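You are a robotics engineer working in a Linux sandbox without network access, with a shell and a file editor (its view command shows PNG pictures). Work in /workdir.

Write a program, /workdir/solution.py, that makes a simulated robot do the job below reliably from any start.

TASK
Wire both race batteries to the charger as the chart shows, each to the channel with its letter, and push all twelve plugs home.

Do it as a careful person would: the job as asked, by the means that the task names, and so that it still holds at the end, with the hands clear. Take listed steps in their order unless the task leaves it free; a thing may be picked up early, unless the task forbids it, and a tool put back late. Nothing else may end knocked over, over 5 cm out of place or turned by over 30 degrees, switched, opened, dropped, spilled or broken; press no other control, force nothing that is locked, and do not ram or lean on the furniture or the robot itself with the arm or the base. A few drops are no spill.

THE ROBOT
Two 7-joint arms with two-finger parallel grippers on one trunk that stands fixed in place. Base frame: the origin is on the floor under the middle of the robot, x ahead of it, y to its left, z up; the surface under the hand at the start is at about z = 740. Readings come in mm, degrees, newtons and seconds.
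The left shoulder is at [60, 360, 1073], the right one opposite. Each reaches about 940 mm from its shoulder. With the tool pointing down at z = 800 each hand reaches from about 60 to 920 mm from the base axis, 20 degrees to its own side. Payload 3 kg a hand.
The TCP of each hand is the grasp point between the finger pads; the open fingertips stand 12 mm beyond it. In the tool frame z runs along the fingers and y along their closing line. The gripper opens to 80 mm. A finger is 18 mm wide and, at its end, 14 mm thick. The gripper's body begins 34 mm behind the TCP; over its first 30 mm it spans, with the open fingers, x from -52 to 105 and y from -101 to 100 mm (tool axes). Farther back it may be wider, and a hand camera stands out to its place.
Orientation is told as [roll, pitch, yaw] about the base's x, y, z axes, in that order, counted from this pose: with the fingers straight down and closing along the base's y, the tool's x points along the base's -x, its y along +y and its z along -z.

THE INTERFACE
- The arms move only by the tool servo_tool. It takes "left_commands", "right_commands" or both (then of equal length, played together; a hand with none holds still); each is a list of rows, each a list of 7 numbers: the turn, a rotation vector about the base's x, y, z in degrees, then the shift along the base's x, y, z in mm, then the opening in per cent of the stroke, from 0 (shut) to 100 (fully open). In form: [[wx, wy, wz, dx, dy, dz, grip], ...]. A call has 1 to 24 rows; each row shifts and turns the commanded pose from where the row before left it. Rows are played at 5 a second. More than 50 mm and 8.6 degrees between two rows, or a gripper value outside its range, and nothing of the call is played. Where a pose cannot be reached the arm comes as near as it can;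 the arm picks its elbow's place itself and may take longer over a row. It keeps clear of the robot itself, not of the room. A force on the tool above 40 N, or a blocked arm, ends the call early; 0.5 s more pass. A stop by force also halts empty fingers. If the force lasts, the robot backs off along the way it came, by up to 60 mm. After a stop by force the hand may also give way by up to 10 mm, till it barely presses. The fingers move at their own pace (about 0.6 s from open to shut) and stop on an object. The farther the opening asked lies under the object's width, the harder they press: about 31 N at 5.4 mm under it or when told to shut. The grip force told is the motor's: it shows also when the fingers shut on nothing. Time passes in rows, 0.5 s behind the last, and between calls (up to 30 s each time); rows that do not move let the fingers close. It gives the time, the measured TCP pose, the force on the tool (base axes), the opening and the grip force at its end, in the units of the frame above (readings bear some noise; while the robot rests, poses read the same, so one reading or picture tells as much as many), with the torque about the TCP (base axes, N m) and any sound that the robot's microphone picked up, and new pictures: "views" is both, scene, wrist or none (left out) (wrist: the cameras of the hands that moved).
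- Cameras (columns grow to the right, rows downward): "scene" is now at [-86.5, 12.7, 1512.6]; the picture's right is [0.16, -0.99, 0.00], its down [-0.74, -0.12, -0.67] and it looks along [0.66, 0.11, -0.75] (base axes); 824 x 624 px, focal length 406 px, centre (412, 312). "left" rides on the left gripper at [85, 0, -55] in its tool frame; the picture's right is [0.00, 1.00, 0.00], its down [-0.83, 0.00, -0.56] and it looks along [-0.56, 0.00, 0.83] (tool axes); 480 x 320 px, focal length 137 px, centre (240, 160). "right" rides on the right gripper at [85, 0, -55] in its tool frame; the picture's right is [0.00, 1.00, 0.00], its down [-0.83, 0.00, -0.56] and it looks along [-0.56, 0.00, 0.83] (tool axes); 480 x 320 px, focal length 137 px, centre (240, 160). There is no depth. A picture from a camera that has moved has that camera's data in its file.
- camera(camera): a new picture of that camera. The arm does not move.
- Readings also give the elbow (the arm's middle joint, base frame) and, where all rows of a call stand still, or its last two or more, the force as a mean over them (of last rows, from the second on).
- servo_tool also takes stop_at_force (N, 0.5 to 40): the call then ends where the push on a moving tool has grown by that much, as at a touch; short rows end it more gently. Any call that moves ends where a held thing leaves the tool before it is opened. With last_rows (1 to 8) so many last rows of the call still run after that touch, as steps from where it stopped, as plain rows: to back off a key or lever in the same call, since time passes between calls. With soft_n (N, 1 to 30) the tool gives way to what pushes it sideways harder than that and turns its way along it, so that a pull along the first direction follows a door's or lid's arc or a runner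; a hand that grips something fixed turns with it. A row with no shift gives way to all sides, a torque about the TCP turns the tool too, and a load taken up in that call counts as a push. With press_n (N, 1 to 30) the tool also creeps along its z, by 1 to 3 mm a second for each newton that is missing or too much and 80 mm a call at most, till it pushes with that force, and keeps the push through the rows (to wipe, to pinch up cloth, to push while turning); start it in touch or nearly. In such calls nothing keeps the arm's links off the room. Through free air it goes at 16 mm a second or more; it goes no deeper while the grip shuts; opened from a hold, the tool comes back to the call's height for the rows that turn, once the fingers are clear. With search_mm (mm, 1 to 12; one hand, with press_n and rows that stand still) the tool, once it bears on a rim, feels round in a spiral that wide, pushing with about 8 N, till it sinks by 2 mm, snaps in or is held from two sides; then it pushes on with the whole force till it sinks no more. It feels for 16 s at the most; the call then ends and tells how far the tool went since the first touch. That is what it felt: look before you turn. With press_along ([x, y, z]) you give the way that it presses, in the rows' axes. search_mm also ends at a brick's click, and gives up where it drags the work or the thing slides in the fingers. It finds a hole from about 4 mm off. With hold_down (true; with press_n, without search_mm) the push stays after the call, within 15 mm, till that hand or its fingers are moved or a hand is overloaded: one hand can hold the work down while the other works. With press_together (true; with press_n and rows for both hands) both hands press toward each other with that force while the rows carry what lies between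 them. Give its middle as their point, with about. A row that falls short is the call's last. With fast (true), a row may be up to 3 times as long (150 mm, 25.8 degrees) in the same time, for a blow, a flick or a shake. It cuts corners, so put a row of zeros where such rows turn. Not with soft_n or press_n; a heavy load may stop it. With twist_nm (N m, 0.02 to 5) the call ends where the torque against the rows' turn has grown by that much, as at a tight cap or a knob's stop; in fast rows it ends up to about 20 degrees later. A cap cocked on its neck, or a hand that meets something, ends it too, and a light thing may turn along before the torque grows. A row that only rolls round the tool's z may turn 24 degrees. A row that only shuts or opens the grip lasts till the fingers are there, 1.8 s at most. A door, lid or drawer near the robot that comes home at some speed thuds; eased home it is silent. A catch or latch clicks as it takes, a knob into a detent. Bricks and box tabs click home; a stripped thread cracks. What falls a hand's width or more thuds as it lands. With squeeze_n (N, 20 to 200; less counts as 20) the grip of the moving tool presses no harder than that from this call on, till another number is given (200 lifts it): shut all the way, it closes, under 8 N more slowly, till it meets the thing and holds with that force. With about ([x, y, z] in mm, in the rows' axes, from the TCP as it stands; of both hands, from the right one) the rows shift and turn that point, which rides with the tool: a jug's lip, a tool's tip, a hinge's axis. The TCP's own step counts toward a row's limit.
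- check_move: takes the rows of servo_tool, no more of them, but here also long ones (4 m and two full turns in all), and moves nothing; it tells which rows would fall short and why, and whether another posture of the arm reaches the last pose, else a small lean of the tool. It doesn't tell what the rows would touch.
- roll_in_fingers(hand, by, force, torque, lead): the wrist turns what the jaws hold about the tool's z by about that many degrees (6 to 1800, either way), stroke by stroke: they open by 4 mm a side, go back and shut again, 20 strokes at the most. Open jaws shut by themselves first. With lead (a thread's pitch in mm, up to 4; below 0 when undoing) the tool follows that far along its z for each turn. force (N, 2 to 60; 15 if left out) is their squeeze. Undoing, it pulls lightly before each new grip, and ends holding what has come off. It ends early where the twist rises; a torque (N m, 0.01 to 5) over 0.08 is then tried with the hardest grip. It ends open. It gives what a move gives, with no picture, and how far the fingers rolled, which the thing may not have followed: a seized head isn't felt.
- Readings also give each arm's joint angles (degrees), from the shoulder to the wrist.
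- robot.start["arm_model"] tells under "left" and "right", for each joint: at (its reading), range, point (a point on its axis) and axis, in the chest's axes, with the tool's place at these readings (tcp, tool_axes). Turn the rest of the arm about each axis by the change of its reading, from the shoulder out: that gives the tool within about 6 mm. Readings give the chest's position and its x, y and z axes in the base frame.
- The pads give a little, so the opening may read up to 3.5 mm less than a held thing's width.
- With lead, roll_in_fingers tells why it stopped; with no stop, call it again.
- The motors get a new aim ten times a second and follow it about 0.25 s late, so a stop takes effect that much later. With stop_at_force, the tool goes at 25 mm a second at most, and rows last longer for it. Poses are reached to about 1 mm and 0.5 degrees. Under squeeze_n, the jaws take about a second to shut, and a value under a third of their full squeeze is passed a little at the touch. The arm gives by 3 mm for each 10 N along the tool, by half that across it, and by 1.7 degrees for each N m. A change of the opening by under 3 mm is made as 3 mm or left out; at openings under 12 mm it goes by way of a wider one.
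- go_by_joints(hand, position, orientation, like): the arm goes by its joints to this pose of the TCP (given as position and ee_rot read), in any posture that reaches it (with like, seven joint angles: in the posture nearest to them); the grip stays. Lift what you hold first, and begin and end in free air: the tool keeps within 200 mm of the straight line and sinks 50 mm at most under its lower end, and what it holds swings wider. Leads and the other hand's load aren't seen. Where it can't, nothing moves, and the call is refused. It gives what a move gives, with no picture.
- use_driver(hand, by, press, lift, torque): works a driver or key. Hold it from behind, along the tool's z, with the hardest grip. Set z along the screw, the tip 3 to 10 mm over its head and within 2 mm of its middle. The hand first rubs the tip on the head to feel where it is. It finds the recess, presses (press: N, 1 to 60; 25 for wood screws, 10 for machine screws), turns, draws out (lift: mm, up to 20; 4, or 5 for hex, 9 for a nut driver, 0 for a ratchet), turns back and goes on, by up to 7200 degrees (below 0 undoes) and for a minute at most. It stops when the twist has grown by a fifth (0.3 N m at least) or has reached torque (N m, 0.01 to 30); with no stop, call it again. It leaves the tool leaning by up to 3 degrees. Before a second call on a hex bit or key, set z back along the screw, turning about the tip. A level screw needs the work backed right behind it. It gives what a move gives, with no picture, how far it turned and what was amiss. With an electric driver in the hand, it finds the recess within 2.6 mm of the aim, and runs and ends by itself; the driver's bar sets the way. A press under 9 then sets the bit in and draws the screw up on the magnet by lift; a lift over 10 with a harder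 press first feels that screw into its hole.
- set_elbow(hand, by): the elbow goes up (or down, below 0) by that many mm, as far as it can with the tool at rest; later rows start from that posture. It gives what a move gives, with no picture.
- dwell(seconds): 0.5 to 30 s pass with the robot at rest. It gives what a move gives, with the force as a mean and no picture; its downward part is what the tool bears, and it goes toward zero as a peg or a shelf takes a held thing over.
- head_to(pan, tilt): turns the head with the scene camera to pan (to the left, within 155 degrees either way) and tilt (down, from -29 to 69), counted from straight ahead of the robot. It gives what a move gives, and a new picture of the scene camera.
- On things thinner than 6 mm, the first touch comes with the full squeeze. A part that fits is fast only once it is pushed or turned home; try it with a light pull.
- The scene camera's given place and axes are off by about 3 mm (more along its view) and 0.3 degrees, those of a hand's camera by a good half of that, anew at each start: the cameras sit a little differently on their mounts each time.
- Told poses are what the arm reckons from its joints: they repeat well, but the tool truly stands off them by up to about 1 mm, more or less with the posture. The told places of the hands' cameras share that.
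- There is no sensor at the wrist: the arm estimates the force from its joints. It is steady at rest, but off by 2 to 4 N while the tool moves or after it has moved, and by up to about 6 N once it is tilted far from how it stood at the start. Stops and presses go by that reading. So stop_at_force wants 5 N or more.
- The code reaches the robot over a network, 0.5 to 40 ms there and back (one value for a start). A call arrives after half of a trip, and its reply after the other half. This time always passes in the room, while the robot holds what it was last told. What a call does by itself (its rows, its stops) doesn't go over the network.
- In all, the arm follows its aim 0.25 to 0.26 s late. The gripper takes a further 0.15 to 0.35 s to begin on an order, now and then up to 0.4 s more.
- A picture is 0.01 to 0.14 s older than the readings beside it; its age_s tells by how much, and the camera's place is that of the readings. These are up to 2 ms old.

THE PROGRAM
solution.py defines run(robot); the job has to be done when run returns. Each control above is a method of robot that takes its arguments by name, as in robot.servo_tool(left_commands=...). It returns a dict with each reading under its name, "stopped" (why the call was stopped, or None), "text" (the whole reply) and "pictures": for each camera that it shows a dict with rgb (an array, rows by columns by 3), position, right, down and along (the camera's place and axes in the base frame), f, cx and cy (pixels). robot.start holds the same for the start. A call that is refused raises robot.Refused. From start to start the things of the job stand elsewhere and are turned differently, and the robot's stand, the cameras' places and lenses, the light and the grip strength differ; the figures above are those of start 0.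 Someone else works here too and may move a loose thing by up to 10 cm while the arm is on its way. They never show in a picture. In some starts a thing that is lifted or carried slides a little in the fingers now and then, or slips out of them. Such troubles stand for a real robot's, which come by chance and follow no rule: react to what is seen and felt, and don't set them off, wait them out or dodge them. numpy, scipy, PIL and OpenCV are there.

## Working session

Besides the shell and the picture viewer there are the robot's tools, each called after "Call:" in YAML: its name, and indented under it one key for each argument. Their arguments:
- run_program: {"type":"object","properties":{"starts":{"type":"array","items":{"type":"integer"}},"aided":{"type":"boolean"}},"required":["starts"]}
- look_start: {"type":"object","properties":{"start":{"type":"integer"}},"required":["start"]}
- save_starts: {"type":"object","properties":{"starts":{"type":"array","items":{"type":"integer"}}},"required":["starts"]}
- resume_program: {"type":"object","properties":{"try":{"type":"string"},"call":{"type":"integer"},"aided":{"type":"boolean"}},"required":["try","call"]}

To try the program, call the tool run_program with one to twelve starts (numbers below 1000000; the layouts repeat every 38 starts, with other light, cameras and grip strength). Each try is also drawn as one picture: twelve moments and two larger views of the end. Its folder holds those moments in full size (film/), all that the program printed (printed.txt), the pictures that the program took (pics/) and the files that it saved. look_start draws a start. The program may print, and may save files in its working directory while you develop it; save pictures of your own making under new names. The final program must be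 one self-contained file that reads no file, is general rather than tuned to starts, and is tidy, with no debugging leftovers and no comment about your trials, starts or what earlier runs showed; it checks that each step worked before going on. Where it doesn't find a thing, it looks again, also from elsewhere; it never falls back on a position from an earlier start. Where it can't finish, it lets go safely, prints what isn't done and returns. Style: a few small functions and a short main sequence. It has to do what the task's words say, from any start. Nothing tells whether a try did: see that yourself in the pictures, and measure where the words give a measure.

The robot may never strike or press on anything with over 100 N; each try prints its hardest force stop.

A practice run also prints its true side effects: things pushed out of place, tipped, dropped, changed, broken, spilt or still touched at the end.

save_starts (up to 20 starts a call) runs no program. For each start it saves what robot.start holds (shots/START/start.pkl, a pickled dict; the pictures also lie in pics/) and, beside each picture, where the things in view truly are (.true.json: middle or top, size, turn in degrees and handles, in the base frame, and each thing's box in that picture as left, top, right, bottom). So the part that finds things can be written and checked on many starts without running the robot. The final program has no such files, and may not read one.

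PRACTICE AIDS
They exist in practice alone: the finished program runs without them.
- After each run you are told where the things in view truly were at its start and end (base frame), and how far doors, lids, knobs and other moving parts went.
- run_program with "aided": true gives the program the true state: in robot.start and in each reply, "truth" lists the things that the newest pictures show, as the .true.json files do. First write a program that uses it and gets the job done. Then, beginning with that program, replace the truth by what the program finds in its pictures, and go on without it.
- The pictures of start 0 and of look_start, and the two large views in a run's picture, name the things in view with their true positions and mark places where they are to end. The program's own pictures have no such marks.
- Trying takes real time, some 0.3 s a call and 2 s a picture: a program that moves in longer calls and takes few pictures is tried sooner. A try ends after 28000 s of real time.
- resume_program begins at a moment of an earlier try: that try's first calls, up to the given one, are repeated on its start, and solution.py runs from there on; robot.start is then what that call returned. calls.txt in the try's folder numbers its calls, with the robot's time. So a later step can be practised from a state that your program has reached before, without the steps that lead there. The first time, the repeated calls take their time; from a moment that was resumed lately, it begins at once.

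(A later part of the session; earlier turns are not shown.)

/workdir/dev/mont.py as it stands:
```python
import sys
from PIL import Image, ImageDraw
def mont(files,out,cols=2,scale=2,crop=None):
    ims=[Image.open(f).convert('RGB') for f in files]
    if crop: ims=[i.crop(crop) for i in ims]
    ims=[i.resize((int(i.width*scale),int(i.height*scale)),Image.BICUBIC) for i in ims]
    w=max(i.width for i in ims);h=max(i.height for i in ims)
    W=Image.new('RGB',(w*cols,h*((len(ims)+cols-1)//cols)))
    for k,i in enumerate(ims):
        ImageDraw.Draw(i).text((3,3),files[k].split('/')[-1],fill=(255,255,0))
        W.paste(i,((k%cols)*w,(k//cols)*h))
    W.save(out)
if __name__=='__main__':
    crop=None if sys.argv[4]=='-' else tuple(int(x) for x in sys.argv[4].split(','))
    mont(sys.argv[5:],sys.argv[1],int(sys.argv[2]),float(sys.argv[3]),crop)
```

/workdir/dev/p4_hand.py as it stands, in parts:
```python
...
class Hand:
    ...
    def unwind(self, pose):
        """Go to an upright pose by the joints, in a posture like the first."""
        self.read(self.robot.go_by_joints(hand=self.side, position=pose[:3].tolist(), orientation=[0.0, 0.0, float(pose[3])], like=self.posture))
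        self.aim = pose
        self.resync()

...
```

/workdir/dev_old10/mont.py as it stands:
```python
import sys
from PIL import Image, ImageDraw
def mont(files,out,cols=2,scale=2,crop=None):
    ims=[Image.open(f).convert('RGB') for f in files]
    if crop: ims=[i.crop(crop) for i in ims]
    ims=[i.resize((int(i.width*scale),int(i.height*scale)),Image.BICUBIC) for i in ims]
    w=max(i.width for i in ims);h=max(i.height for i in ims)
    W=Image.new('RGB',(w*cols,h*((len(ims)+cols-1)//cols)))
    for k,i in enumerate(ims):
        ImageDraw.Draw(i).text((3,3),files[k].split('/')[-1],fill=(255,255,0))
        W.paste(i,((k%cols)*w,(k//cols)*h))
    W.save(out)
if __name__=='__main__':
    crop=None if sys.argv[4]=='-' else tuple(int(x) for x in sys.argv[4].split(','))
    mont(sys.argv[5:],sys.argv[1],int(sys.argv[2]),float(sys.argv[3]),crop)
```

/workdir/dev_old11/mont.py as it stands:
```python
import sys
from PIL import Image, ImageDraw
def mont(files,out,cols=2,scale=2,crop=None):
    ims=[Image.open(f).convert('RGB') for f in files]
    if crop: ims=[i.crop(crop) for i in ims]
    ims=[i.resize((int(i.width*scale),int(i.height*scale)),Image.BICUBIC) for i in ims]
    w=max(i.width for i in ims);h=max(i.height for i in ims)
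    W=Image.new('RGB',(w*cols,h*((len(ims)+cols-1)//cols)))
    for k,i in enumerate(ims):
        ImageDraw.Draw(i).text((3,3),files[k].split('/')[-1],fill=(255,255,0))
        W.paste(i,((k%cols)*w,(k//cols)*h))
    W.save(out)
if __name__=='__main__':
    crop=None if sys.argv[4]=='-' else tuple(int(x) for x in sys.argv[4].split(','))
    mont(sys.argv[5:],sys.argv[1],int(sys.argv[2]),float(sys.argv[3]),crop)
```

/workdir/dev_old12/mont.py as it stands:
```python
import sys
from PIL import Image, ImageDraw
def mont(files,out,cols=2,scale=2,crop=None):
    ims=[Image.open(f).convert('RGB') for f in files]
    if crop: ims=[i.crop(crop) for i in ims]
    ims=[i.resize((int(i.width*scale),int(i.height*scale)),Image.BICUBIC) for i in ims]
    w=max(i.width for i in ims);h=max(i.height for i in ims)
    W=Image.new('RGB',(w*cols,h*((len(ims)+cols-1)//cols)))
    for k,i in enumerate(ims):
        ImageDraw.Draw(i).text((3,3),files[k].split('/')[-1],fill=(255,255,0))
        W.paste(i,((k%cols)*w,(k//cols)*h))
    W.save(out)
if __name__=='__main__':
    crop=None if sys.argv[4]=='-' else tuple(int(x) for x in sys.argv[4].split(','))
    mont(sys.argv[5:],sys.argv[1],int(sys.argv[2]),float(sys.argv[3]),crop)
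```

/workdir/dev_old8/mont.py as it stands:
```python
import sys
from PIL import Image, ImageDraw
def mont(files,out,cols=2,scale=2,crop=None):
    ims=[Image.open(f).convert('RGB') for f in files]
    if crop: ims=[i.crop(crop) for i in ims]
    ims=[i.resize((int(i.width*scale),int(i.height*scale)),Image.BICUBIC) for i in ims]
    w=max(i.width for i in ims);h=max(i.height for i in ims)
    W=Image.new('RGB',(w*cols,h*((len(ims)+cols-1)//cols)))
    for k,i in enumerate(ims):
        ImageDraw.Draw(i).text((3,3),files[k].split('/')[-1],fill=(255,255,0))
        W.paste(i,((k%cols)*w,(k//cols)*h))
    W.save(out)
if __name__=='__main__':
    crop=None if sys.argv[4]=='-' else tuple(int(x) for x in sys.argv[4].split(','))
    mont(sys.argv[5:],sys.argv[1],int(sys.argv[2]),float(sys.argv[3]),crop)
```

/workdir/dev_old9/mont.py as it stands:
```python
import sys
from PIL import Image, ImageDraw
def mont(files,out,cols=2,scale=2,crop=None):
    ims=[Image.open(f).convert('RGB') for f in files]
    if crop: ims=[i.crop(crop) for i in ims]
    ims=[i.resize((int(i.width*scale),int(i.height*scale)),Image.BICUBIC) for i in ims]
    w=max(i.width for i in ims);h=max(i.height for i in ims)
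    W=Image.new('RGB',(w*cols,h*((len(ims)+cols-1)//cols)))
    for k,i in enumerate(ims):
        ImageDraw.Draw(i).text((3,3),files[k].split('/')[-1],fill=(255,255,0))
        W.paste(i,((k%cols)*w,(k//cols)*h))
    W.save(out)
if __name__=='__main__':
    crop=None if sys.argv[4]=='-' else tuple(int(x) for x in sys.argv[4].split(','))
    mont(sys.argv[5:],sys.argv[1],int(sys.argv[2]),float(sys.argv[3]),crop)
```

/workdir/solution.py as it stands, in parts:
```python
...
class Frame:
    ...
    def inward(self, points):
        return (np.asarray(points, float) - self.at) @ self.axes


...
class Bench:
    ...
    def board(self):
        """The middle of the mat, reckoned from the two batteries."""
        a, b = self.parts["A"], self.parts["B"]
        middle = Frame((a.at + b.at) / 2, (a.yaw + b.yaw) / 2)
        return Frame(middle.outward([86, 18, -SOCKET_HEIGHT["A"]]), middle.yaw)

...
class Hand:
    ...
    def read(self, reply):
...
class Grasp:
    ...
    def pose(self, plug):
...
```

```bash
cd /workdir; cat dev/p3_plug.py; cat dev/build.py
```

```text
# ---------------------------------------------------------------- finding plugs

def on_board(view, bench, low, high):
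    """The pixels whose rays meet the mat's plane between these bounds."""
    rows, columns = np.indices(view.rgb.shape[:2])
    rays = np.dstack([columns - view.centre[0], rows - view.centre[1], np.full(rows.shape, view.f)]) @ view.axes.T
    points = bench.board.inward(view.at + rays * (view.at[2] - bench.mat) / np.maximum(-rays[..., 2:], 1e-3))
    return np.all((points[..., :2] > low) & (points[..., :2] < high), axis=-1)


def plain_signs(view, bench, hidden):
    """For each plug colour and for gold, an image from -1 (not that colour) to 1, judged against the mat."""
    log = np.log(view.rgb + 6)
    mat = on_board(view, bench, (-140, -380), (140, 380)) & ~hidden
    log -= np.median(log[mat if mat.sum() > 500 else ~hidden], axis=0)
    soft = cv2.GaussianBlur(log, (0, 0), 1.0)
    plain = ((np.ptp(soft, axis=-1) < 0.09) & (abs(soft.mean(-1)) < 0.5) & ~hidden).astype(np.float32)
    light = cv2.GaussianBlur(plain * log.mean(-1), (0, 0), 12) / (cv2.GaussianBlur(plain, (0, 0), 12) + 0.01)
    r, g, b = np.moveaxis(log, -1, 0) - light
    tint = soft[..., 0] - soft[..., 1]
    signs = {"red": (r - g - 0.5) / 0.3,
             "black": np.min([(9 * np.clip(tint, -0.025, 0.08) - g - 0.58) / 0.25, (-0.1 - g) / 0.12, (0.35 - r + g) / 0.1], 0),
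             "white": np.minimum((r - 0.6 * b - 0.09) / 0.09, (0.42 - np.maximum(r - b, r - g)) / 0.1),
             "gold": np.minimum(r - b - 0.28, g - b - 0.17) / 0.15}
    return {name: np.clip(sign, -1, 1).astype(np.float32) for name, sign in signs.items()}


def colour_signs(view, bench, height):
    """The plain signs, but 0 where a loose plug at this height could not be told from other things."""
    raised = height > bench.mat + RAISED
    if raised not in view.signs:
        always = view.own_hand() | view.cover(*[box.corners() for box in bench.seated()])
        hidden = always | view.cover(*[box.corners() for box in bench.bodies()])
        signs = plain_signs(view, bench, hidden)
        if raised:
            hidden &= always | ~view.cover(*[bench.parts[letter].outward(corners(*BATTERY_BOX) * [1, 1, 0]) for letter in "AB"])
        view.signs[raised] = {name: sign * ~hidden for name, sign in signs.items()}
    return view.signs[raised]


def plug_shapes(colour):
    """The convex pieces of a plug: body, tail, a stub of cable and nose."""
    ring = np.array([(0, np.cos(a), np.sin(a)) for a in np.arange(6) * np.pi / 3])
    body = corners((-PLUG_BODY, -6, -PLUG_HALF_HEIGHT), (0, 6, PLUG_HALF_HEIGHT))
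    tail = np.vstack([3.8 * ring - [PLUG_BODY, 0, 0], 2.4 * ring - [PLUG_TAIL, 0, 0]])
    cable = np.vstack([1.6 * ring - [PLUG_TAIL, 0, 0], 1.6 * ring - [PLUG_TAIL + 15, 0, 0]])
    if colour == "white":
        return body, tail, cable, corners((0, -4.6, -2.7), (NOSE[colour], 4.6, 2.7))
    return body, tail, cable, np.vstack([2 * ring, 2 * ring + [NOSE[colour] - 0.5, 0, 0]])


def coverage(outline, pixels):
    """How much of each pixel lies inside the convex hull of some image points."""
    hull = cv2.convexHull(outline.astype(np.float32))[:, 0].astype(float)
    edges = np.roll(hull, -1, 0) - hull
    normals = edges[:, ::-1] * [-1, 1] / (np.linalg.norm(edges, axis=1, keepdims=True) + 1e-9)
    depth = (pixels @ normals.T - (hull * normals).sum(1)).min(1)
    return np.clip(0.5 + depth / 1.5, 0, 1)


def plug_scorer(view, bench, colour, near):
    """A function that tells which share of a plug's outline in this view is filled with the right colours.

    A patch of the colour that is much wider than a plug scores less.
    """
    signs, shapes = colour_signs(view, bench, near.at[2]), plug_shapes(colour)
    region = view.cover(near.outward(corners((-56, -17, -9), (24, 17, 15))))
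    pixels = np.argwhere(region)[:, ::-1].astype(float)
    own, gold = signs[colour][region], signs["gold"][region]
    full = cv2.contourArea(cv2.convexHull(view.pixel(near.outward(shapes[0])).astype(np.float32))) * 1.25 + 1
    beside = near.outward(np.linspace([(-24, y, 0) for y in (-36, -14, 14, 36)], [(0, y, 0) for y in (-36, -14, 14, 36)], 12))
    spill = np.maximum(view.sample(signs[colour], beside), 0).mean(0).reshape(2, 2).min(1).max()

    def score(plug):
        body, tail, cable, nose = (coverage(view.pixel(plug.outward(points)), pixels) for points in shapes)
        rest = np.maximum(np.maximum(body, tail), 0.7 * cable)
        if colour == "white":
            return np.maximum(rest, nose) @ own / full - spill
        return (rest @ own + 2.5 * np.maximum(nose - rest, 0) @ gold) / full - spill
    return score


def fit_plug(views, bench, colour, guess):
    """The frame near a guess in which a plug fits these views best, and its score in each of them."""
    scorers = [plug_scorer(view, bench, colour, guess) for view in views]
    stiff = 0.002 if len(views) > 1 else 0.05

    def plug_at(v):
        return swivelled(replace(guess, at=guess.at + v[:3]), 3 * v[3], 3 * v[4])

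    def cost(v):
        return stiff * (np.hypot(v[2], 0.5) + np.hypot(v[4], 0.5)) - np.mean([score(plug_at(v)) for score in scorers])

    simplex = np.vstack([np.zeros(5), 2.0 * np.eye(5)])
    best = minimize(cost, np.zeros(5), method="Nelder-Mead",
                    options={"initial_simplex": simplex, "xatol": 0.1, "fatol": 1e-3, "maxfev": 300})
    plug = plug_at(best.x)
    return plug, [score(plug) for score in scorers]


def plug_guesses(view, bench, colour, centre, reach):
    """Frames where a plug of this colour may lie, the likeliest first."""
    line = np.arange(-reach, reach + 1, 1.5)
    grid = plane(Frame(centre), line, line)
    signs = colour_signs(view, bench, centre[2])
    own, gold = ((view.sample(signs[name], grid) + 1) * (view.sample(abs(signs[name]) + 1, grid) > 1) / 2
                 for name in (colour, "gold"))
    offsets = plane(Frame(np.zeros(3)), *[np.arange(-33, 34, 1.5)] * 2)
    yaws, scores = np.arange(0, 360, 10.0), []
    for yaw in yaws:
        x, y, _ = np.moveaxis(offsets @ turn(yaw), -1, 0)
        zones = ((abs(x) < 11) & (abs(y) < 5.5), (abs(x) < 12) & (abs(abs(y) - 13) < 2.5), (abs(x + 21) < 8) & (abs(y) < 2),
                 (abs(x + 25) < 5) & (abs(abs(y) - 6.5) < 1.5), (abs(x - 27) < 4) & (abs(y) < 4), (abs(x - 19) < 6) & (abs(y) < 2))
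        body, flanks, tail, neck, ahead, pin = (zone.astype(np.float32) / zone.sum() for zone in zones)
        score = cv2.filter2D(own, -1, body - 0.5 * flanks + 0.15 * (tail - neck - ahead))
        scores.append(score if colour == "white" else score + cv2.filter2D(gold, -1, 0.25 * pin))
    best, which = np.max(scores, 0), np.argmax(scores, 0)
    x, y, _ = np.moveaxis(bench.board.inward(grid), -1, 0)
    peaks = np.argwhere((best == ndimage.maximum_filter(best, 11)) & (best > 0.5) & (x > -165) & (x < 148) & (abs(y) < 430))
    peaks = sorted(map(tuple, peaks), key=lambda peak: -best[peak])[:6]
    return [Frame(grid[peak], yaws[which[peak]]) for peak in peaks]


def find_plugs(view, bench, colour, centre, reach):
    """The loose plugs of one colour that a view shows within reach of a point and at its height, each with its score."""
    found = []
    for middle in plug_guesses(view, bench, colour, centre, reach):
        shoulder = PLUG_BODY / 2 - (NOSE[colour] / 3 if colour == "white" else 0)
        guesses = [Frame(Frame(middle.at, yaw).outward([shoulder, 0, 0]), yaw) for yaw in (middle.yaw, middle.yaw + 180)]
        fits = [fit_plug([view], bench, colour, guess) for guess in guesses
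                if plug_scorer(view, bench, colour, guess)(guess) > -0.1]
        if fits:
            plug, (score,) = max(fits, key=lambda fit: fit[1])
            DEBUG.append(("plug", colour, plug.outward([-9.5 if colour != "white" else -12.5, 0, 0]).round(1), round(wrap(plug.yaw)), np.round([f[1][0] for f in fits], 2).tolist()))  #dbg
            borne = plug.at[2] < bench.mat + RAISED or min(box.distance(plug.at) for box in bench.bodies()) < 24
            if score > 0.42 and borne and abs(bench.board.inward(plug.at)[0]) < 162 and all(np.linalg.norm(plug.at - other.at) > 9 for _, other in found):
                found.append((score, plug))
    return found


def droops(view, plug):
    """Whether the back of a held plug shows below the place that this frame gives it, as after it has slid in the fingers."""
    def shades(drops):
        grid = plug.outward([[(-PLUG_BODY, y, -PLUG_HALF_HEIGHT - drop) for y in (-8.5, -4, 0, 4, 8.5)] for drop in drops])
        return np.log(view.sample(view.rgb, grid) + 12)

    own = np.median(shades(np.arange(-4, -1, 0.5))[:, 1:4], axis=(0, 1))
    unlike = np.linalg.norm(shades(np.arange(2, 5.6, 0.5)) - own, axis=-1)
    note("   droop %.2f" % (np.median(unlike[:, 1:4].max(1)) / np.median(unlike[:, [0, 4]].mean(1))))  #dbg
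    return np.median(unlike[:, 1:4].max(1)) < 0.7 * np.median(unlike[:, [0, 4]].mean(1))
"""python3 dev/build.py [final] ; options per start from dev/opts.py"""
import sys,glob,pickle,re
src=''.join(open(f).read() for f in sorted(glob.glob('/workdir/dev/p[1-9]_*.py')))
if sys.argv[1:]==['final']:
    src=''.join(l for l in src.splitlines(True) if '#dbg' not in l)
else:
    ns={}; exec(open('/workdir/dev/opts.py').read(),ns); O=[]
    for k,o in ns['OPTS'].items():
        if k is None: O.append((None,o)); continue
        s=pickle.load(open(f'/workdir/shots/{k%38}/start.pkl','rb')); O.append((tuple(s['left_position'])+tuple(s['right_position']),o))
    src+=open('/workdir/dev/dbg.py').read()+'OPTIONS = %r\n'%O
compile(src,'solution.py','exec'); open('/workdir/solution.py','w').write(src); print(len(src.splitlines()),'lines')
```

```bash
cd /workdir; python3 - <<'E'
import symtable,builtins,importlib.util
src=open('/workdir/solution.py').read()
spec=importlib.util.spec_from_file_location('s','/workdir/solution.py'); m=importlib.util.module_from_spec(spec); spec.loader.exec_module(m)
bad=set()
def walk(t):
    for s in t.get_symbols():
        if s.is_global() and s.is_referenced() and not hasattr(m,s.get_name()) and not hasattr(builtins,s.get_name()): bad.add((t.get_name(),s.get_name()))
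        if t.get_type()=='function' and s.is_local() and not s.is_referenced() and not s.get_name().startswith(('_','.')) and not any(s.get_name() in [x.get_name() for x in c.get_symbols()] for c in t.get_children()): print('unused',t.get_name(),s.get_name())
    for c in t.get_children(): walk(c)
walk(symtable.symtable(src,'s','exec')); print('undefined',bad)
E
rm -rf __pycache__; cp solution.py dev/final_a.py; awk 'length>135 {print NR": "length}' solution.py
```

```text
unused sockets self
unused sockets part
unused seated sizes
unused surface step
unused clearance points
unused spot_batteries labels
unused spot_batteries yaw
unused battery_top margin
unused follow_lettering shift
unused fit_parts reach
unused fit_parts agree
unused misfit moved
unused fit_plug bench
unused fit_plug colour
unused plug_guesses which
unused find_plugs shoulder
unused shades drop
unused waggle across
unused direct_grasps hand
unused direct_grasps bench
unused direct_grasps plug
unused direct_grasps clutter
unused direct_grasps spare
unused detour_grasps clutter
unused detour_grasps leads
unused detour_grasps back
unused detour_grasps spare
unused choose_plan goal
unused locate area
unused missing home
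undefined {('top', 'choice')}
543: 154
694: 145
```

```bash
cd /workdir; python3 - <<'E'
p='dev/p3_plug.py'; s=open(p).read()
old='''            if score > 0.42 and borne and abs(bench.board.inward(plug.at)[0]) < 162 and all(np.linalg.norm(plug.at - other.at) > 9 for _, other in found):
'''
new='''            apart = all(np.linalg.norm(plug.at - other.at) > 9 for _, other in found)
            if score > 0.42 and borne and apart and abs(bench.board.inward(plug.at)[0]) < 162:
'''
assert old in s; open(p,'w').write(s.replace(old,new))
p='dev/p4_hand.py'; s=open(p).read()
old='''        self.read(self.robot.go_by_joints(hand=self.side, position=pose[:3].tolist(), orientation=[0.0, 0.0, float(pose[3])], like=self.posture))
'''
new='''        self.read(self.robot.go_by_joints(hand=self.side, position=pose[:3].tolist(), orientation=[0.0, 0.0, float(pose[3])],
                                          like=self.posture))
'''
assert old in s; open(p,'w').write(s.replace(old,new))
E
python3 dev/build.py final; cp solution.py dev/final_a.py; awk 'length>135' solution.py | wc -l
```

```text
1406 lines
0
```

Call:
run_program:
  starts: [212,213,214,215,216,217,218,219,220,221,222,223]

```text
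start 212: the program ran to its end; ended at 1052 s after 915 calls; force stops 0; side effects: none; picture: runs/049_start212/film.png
truly, at the start (base frame, mm): red lead middle [601.0, 293.0, 752.0]; red plug middle [581.0, 200.0, 754.0], turned -180.0 degrees; red plug middle [623.0, 200.0, 754.0], turned -180.0 degrees; white lead middle [699.0, 294.0, 752.0]; white plug middle [679.0, 203.0, 754.0], turned -180.0 degrees; white plug middle [721.0, 203.0, 754.0], turned -180.0 degrees; black lead middle [797.0, 294.0, 752.0]; black plug middle [777.0, 201.0, 754.0], turned -180.0 degrees; black plug middle [819.0, 201.0, 754.0], turned -180.0 degrees; black lead middle [605.0, -323.0, 752.0]; black plug middle [583.0, -229.0, 754.0], turned 0.0 degrees; black plug middle [625.0, -229.0, 754.0], turned 0.0 degrees; red lead middle [703.0, -322.0, 752.0]; red plug middle [681.0, -229.0, 754.0], turned 0.0 degrees; red plug middle [723.0, -229.0, 754.0], turned 0.0 degrees; white lead middle [800.0, -322.0, 752.0]
truly, at the end (base frame, mm): red lead middle [601.0, 65.0, 789.0]; red plug middle [716.0, 77.0, 781.0], turned -89.0 degrees; red plug middle [609.0, 82.0, 784.0], turned 2.0 degrees; white lead middle [601.0, 29.0, 790.0]; white plug middle [714.0, 14.0, 781.0], turned -92.0 degrees; white plug middle [609.0, 50.0, 787.0], turned -1.0 degrees; black lead middle [637.0, -16.0, 789.0]; black plug middle [717.0, 45.0, 781.0], turned -89.0 degrees; black plug middle [609.0, 18.0, 784.0], turned 0.0 degrees; black lead middle [610.0, -119.0, 801.0]; black plug middle [718.0, -75.0, 781.0], turned -89.0 degrees; black plug middle [611.0, -147.0, 784.0], turned -179.0 degrees; red lead middle [603.0, -47.0, 795.0]; red plug middle [718.0, -43.0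, 781.0], turned -90.0 degrees; red plug middle [610.0, -84.0, 784.0], turned 180.0 degrees; white lead middle [602.0, -100.0, 788.0]
all twelve plugs are home

start 213: the program ran to its end; ended at 1044 s after 911 calls; force stops 0; side effects: none; picture: runs/049_start213/film.png
truly, at the start (base frame, mm): red lead middle [660.0, 310.0, 752.0]; red plug middle [638.0, 217.0, 754.0], turned 179.0 degrees; red plug middle [680.0, 216.0, 754.0], turned 179.0 degrees; white lead middle [758.0, 309.0, 752.0]; white plug middle [736.0, 219.0, 754.0], turned 179.0 degrees; white plug middle [778.0, 218.0, 754.0], turned 179.0 degrees; black lead middle [856.0, 308.0, 752.0]; black plug middle [834.0, 215.0, 754.0], turned 179.0 degrees; black plug middle [876.0, 214.0, 754.0], turned 179.0 degrees; black lead middle [654.0, -306.0, 752.0]; black plug middle [634.0, -212.0, 754.0], turned -1.0 degrees; black plug middle [676.0, -213.0, 754.0], turned -1.0 degrees; red lead middle [752.0, -307.0, 752.0]; red plug middle [732.0, -213.0, 754.0], turned -1.0 degrees; red plug middle [774.0, -214.0, 754.0], turned -1.0 degrees; white lead middle [850.0, -308.0, 752.0]
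truly, at the end (base frame, mm): red lead middle [656.0, 81.0, 790.0]; red plug middle [772.0, 93.0, 781.0], turned -90.0 degrees; red plug middle [666.0, 98.0, 784.0], turned -4.0 degrees; white lead middle [655.0, 46.0, 790.0]; white plug middle [769.0, 30.0, 781.0], turned -95.0 degrees; white plug middle [665.0, 66.0, 787.0], turned -1.0 degrees; black lead middle [691.0, 0.0, 789.0]; black plug middle [772.0, 61.0, 781.0], turned -90.0 degrees; black plug middle [665.0, 34.0, 784.0], turned -1.0 degrees; black lead middle [662.0, -102.0, 800.0]; black plug middle [770.0, -59.0, 781.0], turned -90.0 degrees; black plug middle [663.0, -130.0, 784.0], turned 180.0 degrees; red lead middle [655.0, -29.0, 796.0]; red plug middle [770.0, -27.0, 781.0], turned -90.0 degrees; red plug middle [664.0, -66.0, 784.0], turned 178.0 degrees; white lead middle [655.0, -82.0, 788.0]
all twelve plugs are home

start 214: the program ran to its end; ended at 1032 s after 906 calls; force stops 0; side effects: none; picture: runs/049_start214/film.png
truly, at the start (base frame, mm): red lead middle [663.0, 345.0, 752.0]; red plug middle [641.0, 251.0, 754.0], turned 179.0 degrees; red plug middle [683.0, 251.0, 754.0], turned 179.0 degrees; white lead middle [761.0, 343.0, 752.0]; white plug middle [739.0, 253.0, 754.0], turned 179.0 degrees; white plug middle [781.0, 252.0, 754.0], turned 179.0 degrees; black lead middle [859.0, 341.0, 752.0]; black plug middle [837.0, 248.0, 754.0], turned 179.0 degrees; black plug middle [879.0, 247.0, 754.0], turned 179.0 degrees; black lead middle [653.0, -272.0, 752.0]; black plug middle [634.0, -178.0, 754.0], turned -1.0 degrees; black plug middle [676.0, -178.0, 754.0], turned -1.0 degrees; red lead middle [751.0, -273.0, 752.0]; red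 plug middle [731.0, -179.0, 754.0], turned -1.0 degrees; red plug middle [774.0, -180.0, 754.0], turned -1.0 degrees; white lead middle [849.0, -275.0, 752.0]
truly, at the end (base frame, mm): red lead middle [658.0, 115.0, 790.0]; red plug middle [773.0, 126.0, 781.0], turned -91.0 degrees; red plug middle [667.0, 133.0, 784.0], turned -4.0 degrees; white lead middle [656.0, 80.0, 789.0]; white plug middle [769.0, 64.0, 781.0], turned -96.0 degrees; white plug middle [667.0, 101.0, 787.0], turned -1.0 degrees; black lead middle [692.0, 34.0, 788.0]; black plug middle [773.0, 94.0, 781.0], turned -91.0 degrees; black plug middle [666.0, 69.0, 784.0], turned -2.0 degrees; black lead middle [664.0, -69.0, 800.0]; black plug middle [771.0, -26.0, 781.0], turned -91.0 degrees; black plug middle [663.0, -96.0, 783.0], turned 179.0 degrees; red lead middle [656.0, 4.0, 796.0]; red plug middle [772.0, 7.0, 781.0], turned -91.0 degrees; red plug middle [664.0, -32.0, 784.0], turned -179.0 degrees; white lead middle [655.0, -49.0, 789.0]
all twelve plugs are home

start 215: the program ran to its end; ended at 1840 s after 1631 calls; force stops 2, the hardest at 40 N; side effects: none; picture: runs/049_start215/film.png
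truly, at the start (base frame, mm): red lead middle [656.0, 270.0, 752.0]; red plug middle [634.0, 177.0, 754.0], turned 179.0 degrees; red plug middle [676.0, 176.0, 754.0], turned 179.0 degrees; white lead middle [754.0, 269.0, 752.0]; white plug middle [732.0, 178.0, 754.0], turned 179.0 degrees; white plug middle [774.0, 178.0, 754.0], turned 179.0 degrees; black lead middle [852.0, 267.0, 752.0]; black plug middle [830.0, 174.0, 754.0], turned 179.0 degrees; black plug middle [872.0, 173.0, 754.0], turned 179.0 degrees; black lead middle [647.0, -346.0, 752.0]; black plug middle [627.0, -252.0, 754.0], turned -1.0 degrees; black plug middle [669.0, -253.0, 754.0], turned -1.0 degrees; red lead middle [745.0, -348.0, 752.0]; red plug middle [725.0, -254.0, 754.0], turned -1.0 degrees; red plug middle [767.0, -254.0, 754.0], turned -1.0 degrees; white lead middle [843.0, -349.0, 752.0]
truly, at the end (base frame, mm): red lead middle [651.0, 39.0, 795.0]; red plug middle [767.0, 52.0, 781.0], turned -91.0 degrees; red plug middle [661.0, 59.0, 784.0], turned -4.0 degrees; white lead middle [650.0, 6.0, 790.0]; white plug middle [763.0, -10.0, 781.0], turned -96.0 degrees; white plug middle [661.0, 27.0, 787.0], turned -4.0 degrees; black lead middle [688.0, -40.0, 788.0]; black plug middle [767.0, 20.0, 781.0], turned -91.0 degrees; black plug middle [660.0, -5.0, 784.0], turned -1.0 degrees; black lead middle [658.0, -137.0, 814.0]; black plug middle [657.0, -172.0, 789.0], turned 171.0 degrees; red lead middle [651.0, -67.0, 796.0]; red plug middle [765.0, -68.0, 781.0], turned -91.0 degrees; red plug middle [658.0, -108.0, 786.0], turned 180.0 degrees; white lead middle [649.0, -122.0, 790.0]; white plug middle [761.0, -131.0, 781.0], turned -91.0 degrees
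white plug of channel B: the plug is not where it was seen
white plug of channel B: the plug is not where it was seen
black plug of battery B: the plug did not click home
black plug of battery B: the plug does not lie flat between the fingers
black plug of battery B: the plug does not lie flat between the fingers
black plug of battery B: the plug does not lie flat between the fingers
black plug of battery B: the plug does not lie flat between the fingers
black plug of battery B: the plug does not lie flat between the fingers
black plug of battery B: the plug does not lie flat between the fingers
black plug of battery B: the plug does not lie flat between the fingers
black plug of battery B: the plug does not lie flat between the fingers
black plug of battery B: the plug does not lie flat between the fingers
all twelve plugs are home

start 216: the program ran to its end; ended at 1138 s after 969 calls; force stops 0; side effects: none; picture: runs/049_start216/film.png
truly, at the start (base frame, mm): red lead middle [648.0, 329.0, 752.0]; red plug middle [628.0, 236.0, 754.0], turned -180.0 degrees; red plug middle [670.0, 236.0, 754.0], turned -180.0 degrees; white lead middle [747.0, 330.0, 752.0]; white plug middle [726.0, 239.0, 754.0], turned -180.0 degrees; white plug middle [768.0, 239.0, 754.0], turned -180.0 degrees; black lead middle [844.0, 330.0, 752.0]; black plug middle [824.0, 236.0, 754.0], turned -180.0 degrees; black plug middle [866.0, 236.0, 754.0], turned -180.0 degrees; black lead middle [650.0, -287.0, 752.0]; black plug middle [629.0, -193.0, 754.0], turned 0.0 degrees; black plug middle [671.0, -193.0, 754.0], turned 0.0 degrees; red lead middle [748.0, -287.0, 752.0]; red plug middle [727.0, -193.0, 754.0], turned 0.0 degrees; red plug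 middle [769.0, -193.0, 754.0], turned 0.0 degrees; white lead middle [846.0, -287.0, 752.0]
truly, at the end (base frame, mm): red lead middle [651.0, 101.0, 789.0]; red plug middle [767.0, 113.0, 781.0], turned -90.0 degrees; red plug middle [659.0, 118.0, 784.0], turned 1.0 degrees; white lead middle [649.0, 65.0, 790.0]; white plug middle [763.0, 50.0, 781.0], turned -95.0 degrees; white plug middle [658.0, 86.0, 787.0], turned -3.0 degrees; black lead middle [681.0, 23.0, 791.0]; black plug middle [765.0, 81.0, 781.0], turned -90.0 degrees; black plug middle [658.0, 54.0, 784.0], turned 0.0 degrees; black lead middle [658.0, -83.0, 800.0]; black plug middle [765.0, -39.0, 781.0], turned -90.0 degrees; black plug middle [659.0, -111.0, 784.0], turned -180.0 degrees; red lead middle [650.0, -15.0, 793.0]; red plug middle [766.0, -7.0, 781.0], turned -90.0 degrees; red plug middle [659.0, -48.0, 784.0], turned -179.0 degrees; white lead middle [650.0, -64.0, 789.0]
black plug of battery A: the plug has slid in the fingers
all twelve plugs are home

start 217: the program ran to its end; ended at 1087 s after 947 calls; force stops 0; side effects: none; picture: runs/049_start217/film.png
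truly, at the start (base frame, mm): red lead middle [594.0, 289.0, 752.0]; red plug middle [574.0, 195.0, 754.0], turned -179.0 degrees; red plug middle [616.0, 195.0, 754.0], turned -179.0 degrees; white lead middle [692.0, 290.0, 752.0]; white plug middle [672.0, 199.0, 754.0], turned -179.0 degrees; white plug middle [714.0, 200.0, 754.0], turned -179.0 degrees; black lead middle [790.0, 291.0, 752.0]; black plug middle [770.0, 197.0, 754.0], turned -179.0 degrees; black plug middle [812.0, 198.0, 754.0], turned -179.0 degrees; black lead middle [602.0, -328.0, 752.0]; black plug middle [580.0, -234.0, 754.0], turned 1.0 degrees; black plug middle [622.0, -234.0, 754.0], turned 1.0 degrees; red lead middle [700.0, -326.0, 752.0]; red plug middle [678.0, -233.0, 754.0], turned 1.0 degrees; red plug middle [720.0, -232.0, 754.0], turned 1.0 degrees; white lead middle [798.0, -325.0, 752.0]
truly, at the end (base frame, mm): red lead middle [595.0, 60.0, 789.0]; red plug middle [711.0, 74.0, 781.0], turned -89.0 degrees; red plug middle [604.0, 77.0, 784.0], turned 2.0 degrees; white lead middle [595.0, 24.0, 790.0]; white plug middle [709.0, 11.0, 781.0], turned -93.0 degrees; white plug middle [604.0, 45.0, 787.0], turned 0.0 degrees; black lead middle [626.0, -19.0, 788.0]; black plug middle [711.0, 42.0, 781.0], turned -89.0 degrees; black plug middle [605.0, 13.0, 784.0], turned 2.0 degrees; black lead middle [606.0, -124.0, 800.0]; black plug middle [713.0, -78.0, 781.0], turned -89.0 degrees; black plug middle [607.0, -152.0, 784.0], turned -179.0 degrees; red lead middle [596.0, -48.0, 801.0]; red plug middle [712.0, -46.0, 781.0], turned -89.0 degrees; red plug middle [606.0, -88.0, 784.0], turned -177.0 degrees; white lead middle [597.0, -103.0, 790.0]
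all twelve plugs are home

start 218: the program ran to its end; ended at 1051 s after 917 calls; force stops 0; side effects: none; picture: runs/049_start218/film.png
truly, at the start (base frame, mm): red lead middle [614.0, 247.0, 752.0]; red plug middle [593.0, 153.0, 754.0], turned 179.0 degrees; red plug middle [635.0, 153.0, 754.0], turned 179.0 degrees; white lead middle [713.0, 246.0, 752.0]; white plug middle [691.0, 155.0, 754.0], turned 179.0 degrees; white plug middle [733.0, 155.0, 754.0], turned 179.0 degrees; black lead middle [810.0, 244.0, 752.0]; black plug middle [789.0, 151.0, 754.0], turned 179.0 degrees; black plug middle [831.0, 150.0, 754.0], turned 179.0 degrees; black lead middle [608.0, -369.0, 752.0]; black plug middle [587.0, -276.0, 754.0], turned -1.0 degrees; black plug middle [629.0, -276.0, 754.0], turned -1.0 degrees; red lead middle [705.0, -371.0, 752.0]; red plug middle [685.0, -277.0, 754.0], turned -1.0 degrees; red plug middle [727.0, -277.0, 754.0], turned -1.0 degrees; white lead middle [803.0, -372.0, 752.0]
truly, at the end (base frame, mm): red lead middle [610.0, 18.0, 789.0]; red plug middle [725.0, 29.0, 781.0], turned -90.0 degrees; red plug middle [619.0, 35.0, 784.0], turned -1.0 degrees; white lead middle [609.0, -18.0, 791.0]; white plug middle [722.0, -33.0, 781.0], turned -95.0 degrees; white plug middle [619.0, 3.0, 787.0], turned -2.0 degrees; black lead middle [642.0, -62.0, 788.0]; black plug middle [726.0, -3.0, 781.0], turned -90.0 degrees; black plug middle [618.0, -29.0, 784.0], turned -1.0 degrees; black lead middle [616.0, -165.0, 801.0]; black plug middle [615.0, -194.0, 784.0], turned 180.0 degrees; red lead middle [608.0, -91.0, 799.0]; red plug middle [725.0, -91.0, 781.0], turned -91.0 degrees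; red plug middle [616.0, -130.0, 784.0], turned -179.0 degrees; white lead middle [608.0, -147.0, 789.0]; white plug middle [721.0, -154.0, 781.0], turned -91.0 degrees
all twelve plugs are home

start 219: the program ran to its end; ended at 1088 s after 947 calls; force stops 0; side effects: none; picture: runs/049_start219/film.png
truly, at the start (base frame, mm): red lead middle [614.0, 203.0, 752.0]; red plug middle [593.0, 109.0, 754.0], turned 180.0 degrees; red plug middle [635.0, 109.0, 754.0], turned 180.0 degrees; white lead middle [712.0, 203.0, 752.0]; white plug middle [691.0, 112.0, 754.0], turned 180.0 degrees; white plug middle [733.0, 112.0, 754.0], turned 180.0 degrees; black lead middle [810.0, 203.0, 752.0]; black plug middle [789.0, 109.0, 754.0], turned 180.0 degrees; black plug middle [831.0, 109.0, 754.0], turned 180.0 degrees; black lead middle [613.0, -413.0, 752.0]; black plug middle [592.0, -320.0, 754.0], turned 0.0 degrees; black plug middle [634.0, -320.0, 754.0], turned 0.0 degrees; red lead middle [711.0, -414.0, 752.0]; red plug middle [690.0, -320.0, 754.0], turned 0.0 degrees; red plug middle [732.0, -320.0, 754.0], turned 0.0 degrees; white lead middle [808.0, -414.0, 752.0]
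truly, at the end (base frame, mm): red lead middle [612.0, -26.0, 790.0]; red plug middle [728.0, -14.0, 781.0], turned -90.0 degrees; red plug middle [620.0, -9.0, 784.0], turned -1.0 degrees; white lead middle [611.0, -61.0, 790.0]; white plug middle [724.0, -76.0, 781.0], turned -95.0 degrees; white plug middle [620.0, -41.0, 787.0], turned -3.0 degrees; black lead middle [649.0, -109.0, 791.0]; black plug middle [728.0, -46.0, 781.0], turned -90.0 degrees; black plug middle [620.0, -73.0, 784.0], turned 0.0 degrees; black lead middle [620.0, -209.0, 801.0]; black plug middle [727.0, -166.0, 781.0], turned -90.0 degrees; black plug middle [620.0, -238.0, 784.0], turned -180.0 degrees; red lead middle [628.0, -113.0, 819.0]; red plug middle [727.0, -133.0, 781.0], turned -90.0 degrees; red plug middle [620.0, -174.0, 784.0], turned -180.0 degrees; white lead middle [611.0, -191.0, 789.0]
all twelve plugs are home

start 220: the program ran to its end; ended at 1140 s after 988 calls; force stops 0; side effects: none; picture: runs/049_start220/film.png
truly, at the start (base frame, mm): red lead middle [657.0, 277.0, 752.0]; red plug middle [636.0, 183.0, 754.0], turned 180.0 degrees; red plug middle [678.0, 183.0, 754.0], turned 179.0 degrees; white lead middle [756.0, 276.0, 752.0]; white plug middle [734.0, 186.0, 754.0], turned 180.0 degrees; white plug middle [776.0, 185.0, 754.0], turned 179.0 degrees; black lead middle [853.0, 275.0, 752.0]; black plug middle [832.0, 182.0, 754.0], turned 180.0 degrees; black plug middle [874.0, 181.0, 754.0], turned 179.0 degrees; black lead middle [653.0, -339.0, 752.0]; black plug middle [632.0, -246.0, 754.0], turned -1.0 degrees; black plug middle [674.0, -246.0, 754.0], turned 0.0 degrees; red lead middle [751.0, -340.0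, 752.0]; red plug middle [730.0, -246.0, 754.0], turned -1.0 degrees; red plug middle [772.0, -247.0, 754.0], turned 0.0 degrees; white lead middle [848.0, -341.0, 752.0]
truly, at the end (base frame, mm): red lead middle [658.0, 48.0, 790.0]; red plug middle [774.0, 60.0, 781.0], turned -90.0 degrees; red plug middle [667.0, 66.0, 784.0], turned -3.0 degrees; white lead middle [657.0, 13.0, 790.0]; white plug middle [770.0, -3.0, 781.0], turned -95.0 degrees; white plug middle [667.0, 34.0, 787.0], turned -2.0 degrees; black lead middle [691.0, -33.0, 788.0]; black plug middle [773.0, 28.0, 781.0], turned -90.0 degrees; black plug middle [666.0, 2.0, 784.0], turned 2.0 degrees; black lead middle [663.0, -135.0, 801.0]; black plug middle [771.0, -92.0, 781.0], turned -90.0 degrees; black plug middle [663.0, -163.0, 784.0], turned 180.0 degrees; red lead middle [656.0, -62.0, 797.0]; red plug middle [772.0, -60.0, 781.0], turned -91.0 degrees; red plug middle [663.0, -100.0, 784.0], turned -179.0 degrees; white lead middle [655.0, -115.0, 789.0]
all twelve plugs are home

start 221: the program ran to its end; ended at 1108 s after 963 calls; force stops 0; side effects: none; picture: runs/049_start221/film.png
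truly, at the start (base frame, mm): red lead middle [644.0, 253.0, 752.0]; red plug middle [624.0, 159.0, 754.0], turned -180.0 degrees; red plug middle [666.0, 160.0, 754.0], turned -180.0 degrees; white lead middle [742.0, 254.0, 752.0]; white plug middle [722.0, 163.0, 754.0], turned -180.0 degrees; white plug middle [764.0, 163.0, 754.0], turned -180.0 degrees; black lead middle [840.0, 255.0, 752.0]; black plug middle [820.0, 161.0, 754.0], turned -180.0 degrees; black plug middle [862.0, 161.0, 754.0], turned -180.0 degrees; black lead middle [649.0, -363.0, 752.0]; black plug middle [627.0, -270.0, 754.0], turned 0.0 degrees; black plug middle [669.0, -269.0, 754.0], turned 0.0 degrees; red lead middle [747.0, -363.0, 752.0]; red plug middle [725.0, -269.0, 754.0], turned 0.0 degrees; red plug middle [767.0, -269.0, 754.0], turned 0.0 degrees; white lead middle [845.0, -362.0, 752.0]
truly, at the end (base frame, mm): red lead middle [644.0, 24.0, 790.0]; red plug middle [761.0, 38.0, 781.0], turned -89.0 degrees; red plug middle [653.0, 42.0, 784.0], turned -3.0 degrees; white lead middle [644.0, -12.0, 790.0]; white plug middle [758.0, -26.0, 781.0], turned -91.0 degrees; white plug middle [653.0, 9.0, 787.0], turned -1.0 degrees; black lead middle [679.0, -57.0, 788.0]; black plug middle [760.0, 5.0, 781.0], turned -89.0 degrees; black plug middle [653.0, -23.0, 784.0], turned 4.0 degrees; black lead middle [654.0, -159.0, 801.0]; black plug middle [762.0, -115.0, 781.0], turned -89.0 degrees; black plug middle [654.0, -188.0, 784.0], turned -179.0 degrees; red lead middle [646.0, -81.0, 803.0]; red plug middle [761.0, -82.0, 781.0], turned -90.0 degrees; red plug middle [653.0, -124.0, 784.0], turned -179.0 degrees; white lead middle [645.0, -140.0, 789.0]
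black plug of battery A: the left hand was stopped on its way
all twelve plugs are home

start 222: the program ran to its end; ended at 1060 s after 938 calls; force stops 0; side effects: none; picture: runs/049_start222/film.png
truly, at the start (base frame, mm): red lead middle [640.0, 375.0, 752.0]; red plug middle [621.0, 281.0, 754.0], turned -179.0 degrees; red plug middle [663.0, 281.0, 754.0], turned -179.0 degrees; white lead middle [738.0, 377.0, 752.0]; white plug middle [719.0, 285.0, 754.0], turned -179.0 degrees; white plug middle [761.0, 286.0, 754.0], turned -179.0 degrees; black lead middle [836.0, 379.0, 752.0]; black plug middle [817.0, 284.0, 754.0], turned -179.0 degrees; black plug middle [859.0, 285.0, 754.0], turned -179.0 degrees; black lead middle [652.0, -242.0, 752.0]; black plug middle [629.0, -148.0, 754.0], turned 1.0 degrees; black plug middle [671.0, -148.0, 754.0], turned 1.0 degrees; red lead middle [750.0, -240.0, 752.0]; red plug middle [727.0, -146.0, 754.0], turned 1.0 degrees; red plug middle [769.0, -146.0, 754.0], turned 1.0 degrees; white lead middle [848.0, -238.0, 752.0]
truly, at the end (base frame, mm): red lead middle [643.0, 146.0, 790.0]; red plug middle [760.0, 161.0, 781.0], turned -89.0 degrees; red plug middle [651.0, 164.0, 784.0], turned -3.0 degrees; white lead middle [643.0, 111.0, 790.0]; white plug middle [757.0, 98.0, 781.0], turned -94.0 degrees; white plug middle [652.0, 132.0, 787.0], turned -2.0 degrees; black lead middle [680.0, 66.0, 788.0]; black plug middle [760.0, 129.0, 781.0], turned -89.0 degrees; black plug middle [652.0, 100.0, 784.0], turned 2.0 degrees; black lead middle [655.0, -37.0, 802.0]; black plug middle [656.0, -64.0, 784.0], turned -178.0 degrees; red lead middle [646.0, 35.0, 795.0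]; red plug middle [761.0, 41.0, 781.0], turned -89.0 degrees; red plug middle [655.0, -1.0, 784.0], turned -180.0 degrees; white lead middle [646.0, -17.0, 788.0]; white plug middle [759.0, -23.0, 781.0], turned -90.0 degrees
black plug of channel B: the right hand was stopped on its way
all twelve plugs are home

start 223: the program ran to its end; ended at 1017 s after 899 calls; force stops 0; side effects: none; picture: runs/049_start223/film.png
truly, at the start (base frame, mm): red lead middle [595.0, 178.0, 752.0]; red plug middle [574.0, 85.0, 754.0], turned 180.0 degrees; red plug middle [616.0, 85.0, 754.0], turned 180.0 degrees; white lead middle [693.0, 178.0, 752.0]; white plug middle [672.0, 87.0, 754.0], turned 180.0 degrees; white plug middle [714.0, 87.0, 754.0], turned 180.0 degrees; black lead middle [791.0, 178.0, 752.0]; black plug middle [770.0, 84.0, 754.0], turned 180.0 degrees; black plug middle [812.0, 84.0, 754.0], turned 180.0 degrees; black lead middle [593.0, -438.0, 752.0]; black plug middle [572.0, -344.0, 754.0], turned 0.0 degrees; black plug middle [614.0, -344.0, 754.0], turned 0.0 degrees; red lead middle [691.0, -438.0, 752.0]; red plug middle [670.0, -345.0, 754.0], turned 0.0 degrees; red plug middle [712.0, -345.0, 754.0], turned 0.0 degrees; white lead middle [789.0, -438.0, 752.0]
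truly, at the end (base frame, mm): red lead middle [592.0, -50.0, 789.0]; red plug middle [708.0, -38.0, 781.0], turned -90.0 degrees; red plug middle [601.0, -33.0, 784.0], turned 1.0 degrees; white lead middle [592.0, -86.0, 790.0]; white plug middle [705.0, -102.0, 781.0], turned -92.0 degrees; white plug middle [601.0, -65.0, 787.0], turned -1.0 degrees; black lead middle [630.0, -132.0, 788.0]; black plug middle [709.0, -71.0, 781.0], turned -90.0 degrees; black plug middle [600.0, -97.0, 784.0], turned 3.0 degrees; black lead middle [600.0, -234.0, 801.0]; black plug middle [707.0, -191.0, 781.0], turned -90.0 degrees; black plug middle [601.0, -262.0, 784.0], turned 179.0 degrees; red lead middle [594.0, -158.0, 800.0]; red plug middle [708.0, -158.0, 781.0], turned -90.0 degrees; red plug middle [601.0, -199.0, 784.0], turned 177.0 degrees; white lead middle [592.0, -214.0, 790.0]
all twelve plugs are home
```

```bash
cd /workdir; ls runs/049_start215 runs/049_start215/film; cat runs/049_start215/printed.txt | cut -c1-160 | head -40; ls runs/049_start215/pics | wc -l; tail -n 5 runs/049_start215/calls.txt | cut -c1-200
```

```text
runs/049_start215:
calls.txt
film
film.png
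pics
printed.txt
solution.py

runs/049_start215/film:
00_0s.png
01_40s.png
02_105s.png
03_165s.png
04_264s.png
05_410s.png
06_626s.png
07_772s.png
08_953s.png
09_1176s.png
10_1528s.png
11_1840s.png
white plug of channel B: the plug is not where it was seen
white plug of channel B: the plug is not where it was seen
black plug of battery B: the plug did not click home
black plug of battery B: the plug does not lie flat between the fingers
black plug of battery B: the plug does not lie flat between the fingers
black plug of battery B: the plug does not lie flat between the fingers
black plug of battery B: the plug does not lie flat between the fingers
black plug of battery B: the plug does not lie flat between the fingers
black plug of battery B: the plug does not lie flat between the fingers
black plug of battery B: the plug does not lie flat between the fingers
black plug of battery B: the plug does not lie flat between the fingers
black plug of battery B: the plug does not lie flat between the fingers
all twelve plugs are home
282
1627 1833.6 s camera
1628 1834.4 s servo_tool
1629 1835.5 s servo_tool
1630 1836.8 s servo_tool
1631 1840.3 s servo_tool
```

View /workdir/runs/049_start215/film.png

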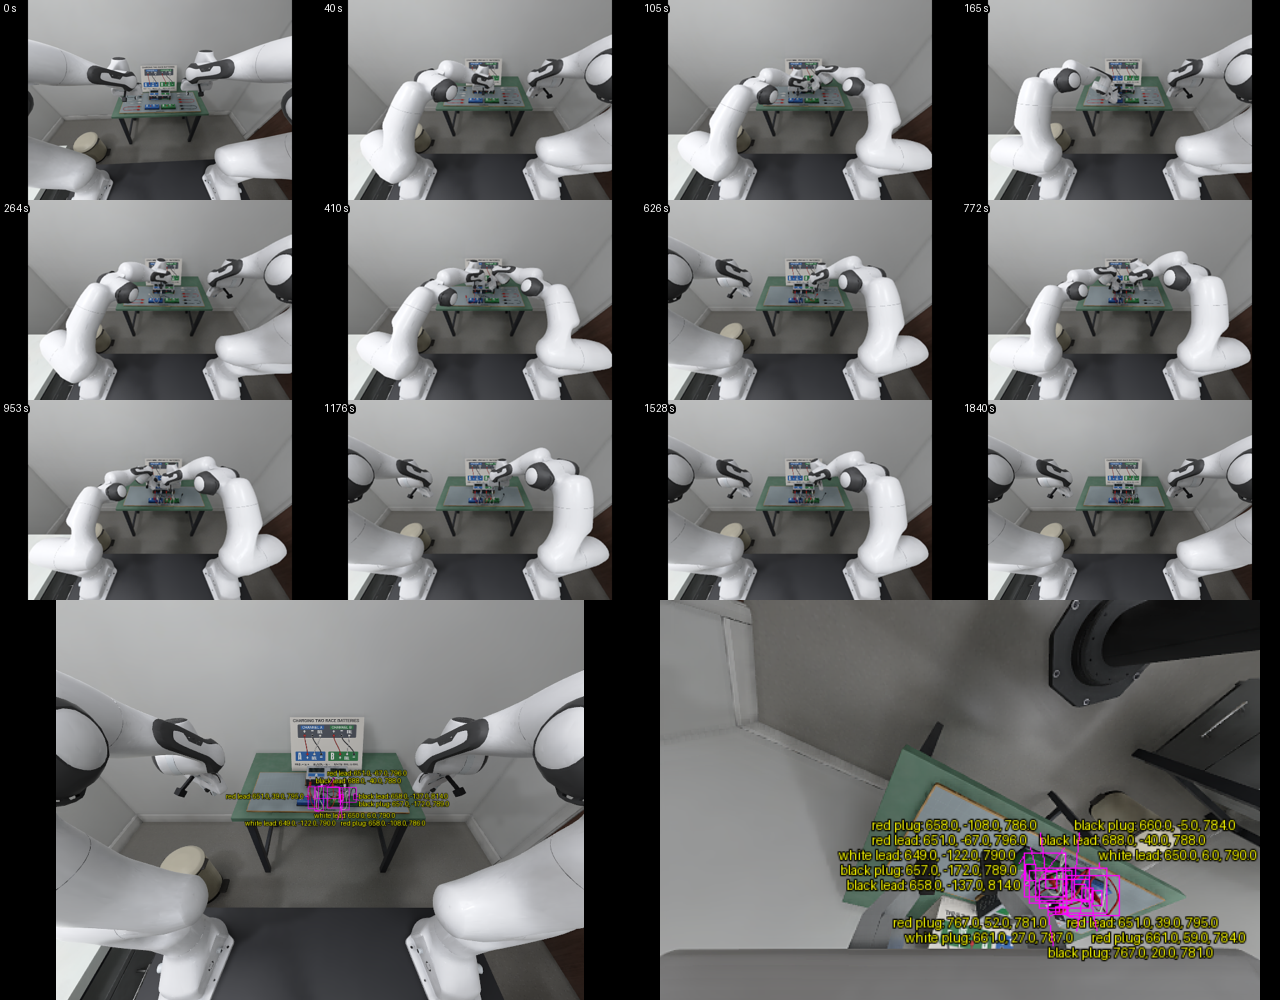

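```bash
cd /workdir; ls runs/049_start215/pics/*_right.png | sed 's/.*\///; s/_right.png//' | sort -n | tr '\n' ' ' | tail -c 520; echo; grep -n "stop\|force" runs/049_start215/calls.txt | head -5; head -c 600 runs/049_start215/calls.txt
```

```text
000 009 013 016 020 023 027 529 535 544 559 590 594 604 617 621 629 643 684 690 699 704 710 722 727 735 743 755 783 787 799 813 817 826 840 878 884 892 905 981 985 994 1010 1120 1124 1133 1146 1150 1162 1176 1180 1189 1202 1206 1218 1230 1235 1244 1257 1261 1273 1286 1290 1300 1313 1317 1329 1342 1346 1355 1369 1373 1385 1398 1402 1411 1424 1429 1441 1454 1458 1467 1480 1484 1496 1509 1518 1522 1531 1544 1548 1560 1574 1578 1587 1600 1604 1616 1629 1633 1642 1657 1695 
1 1.2 s servo_tool
2 3.5 s servo_tool
3 4.8 s servo_tool
4 6.7 s servo_tool
5 7.8 s head_to
6 11.9 s servo_tool
7 12.6 s servo_tool
8 12.6 s camera
9 15.5 s servo_tool
10 16.2 s servo_tool
11 16.2 s camera
12 19.1 s servo_tool
13 19.8 s servo_tool
14 19.8 s camera
15 21.4 s servo_tool
16 22.1 s servo_tool
17 22.1 s camera
18 25.0 s servo_tool
19 25.7 s servo_tool
20 25.7 s camera
21 28.6 s servo_tool
22 29.4 s servo_tool
23 29.4 s camera
24 31.3 s servo_tool
25 34.2 s servo_tool
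26 35.2 s head_to
27 39.7 s servo_tool
28 40.5 s servo_tool
29 40.5 s camera
30 43.3 s servo_tool
31 44.0 s servo_to
```

```bash
cd /workdir/runs/049_start215/pics; python3 ../../../dev/mont.py /workdir/v/m2.png 3 1.35 - 985_right.png 994_right.png 1010_right.png 1120_right.png 1133_right.png 1162_right.png 1642_right.png 1657_right.png 1695_right.png; python3 -c "
from PIL import Image; print(Image.open('/workdir/v/m2.png').size)"
```

```text
(1944, 1296)
```

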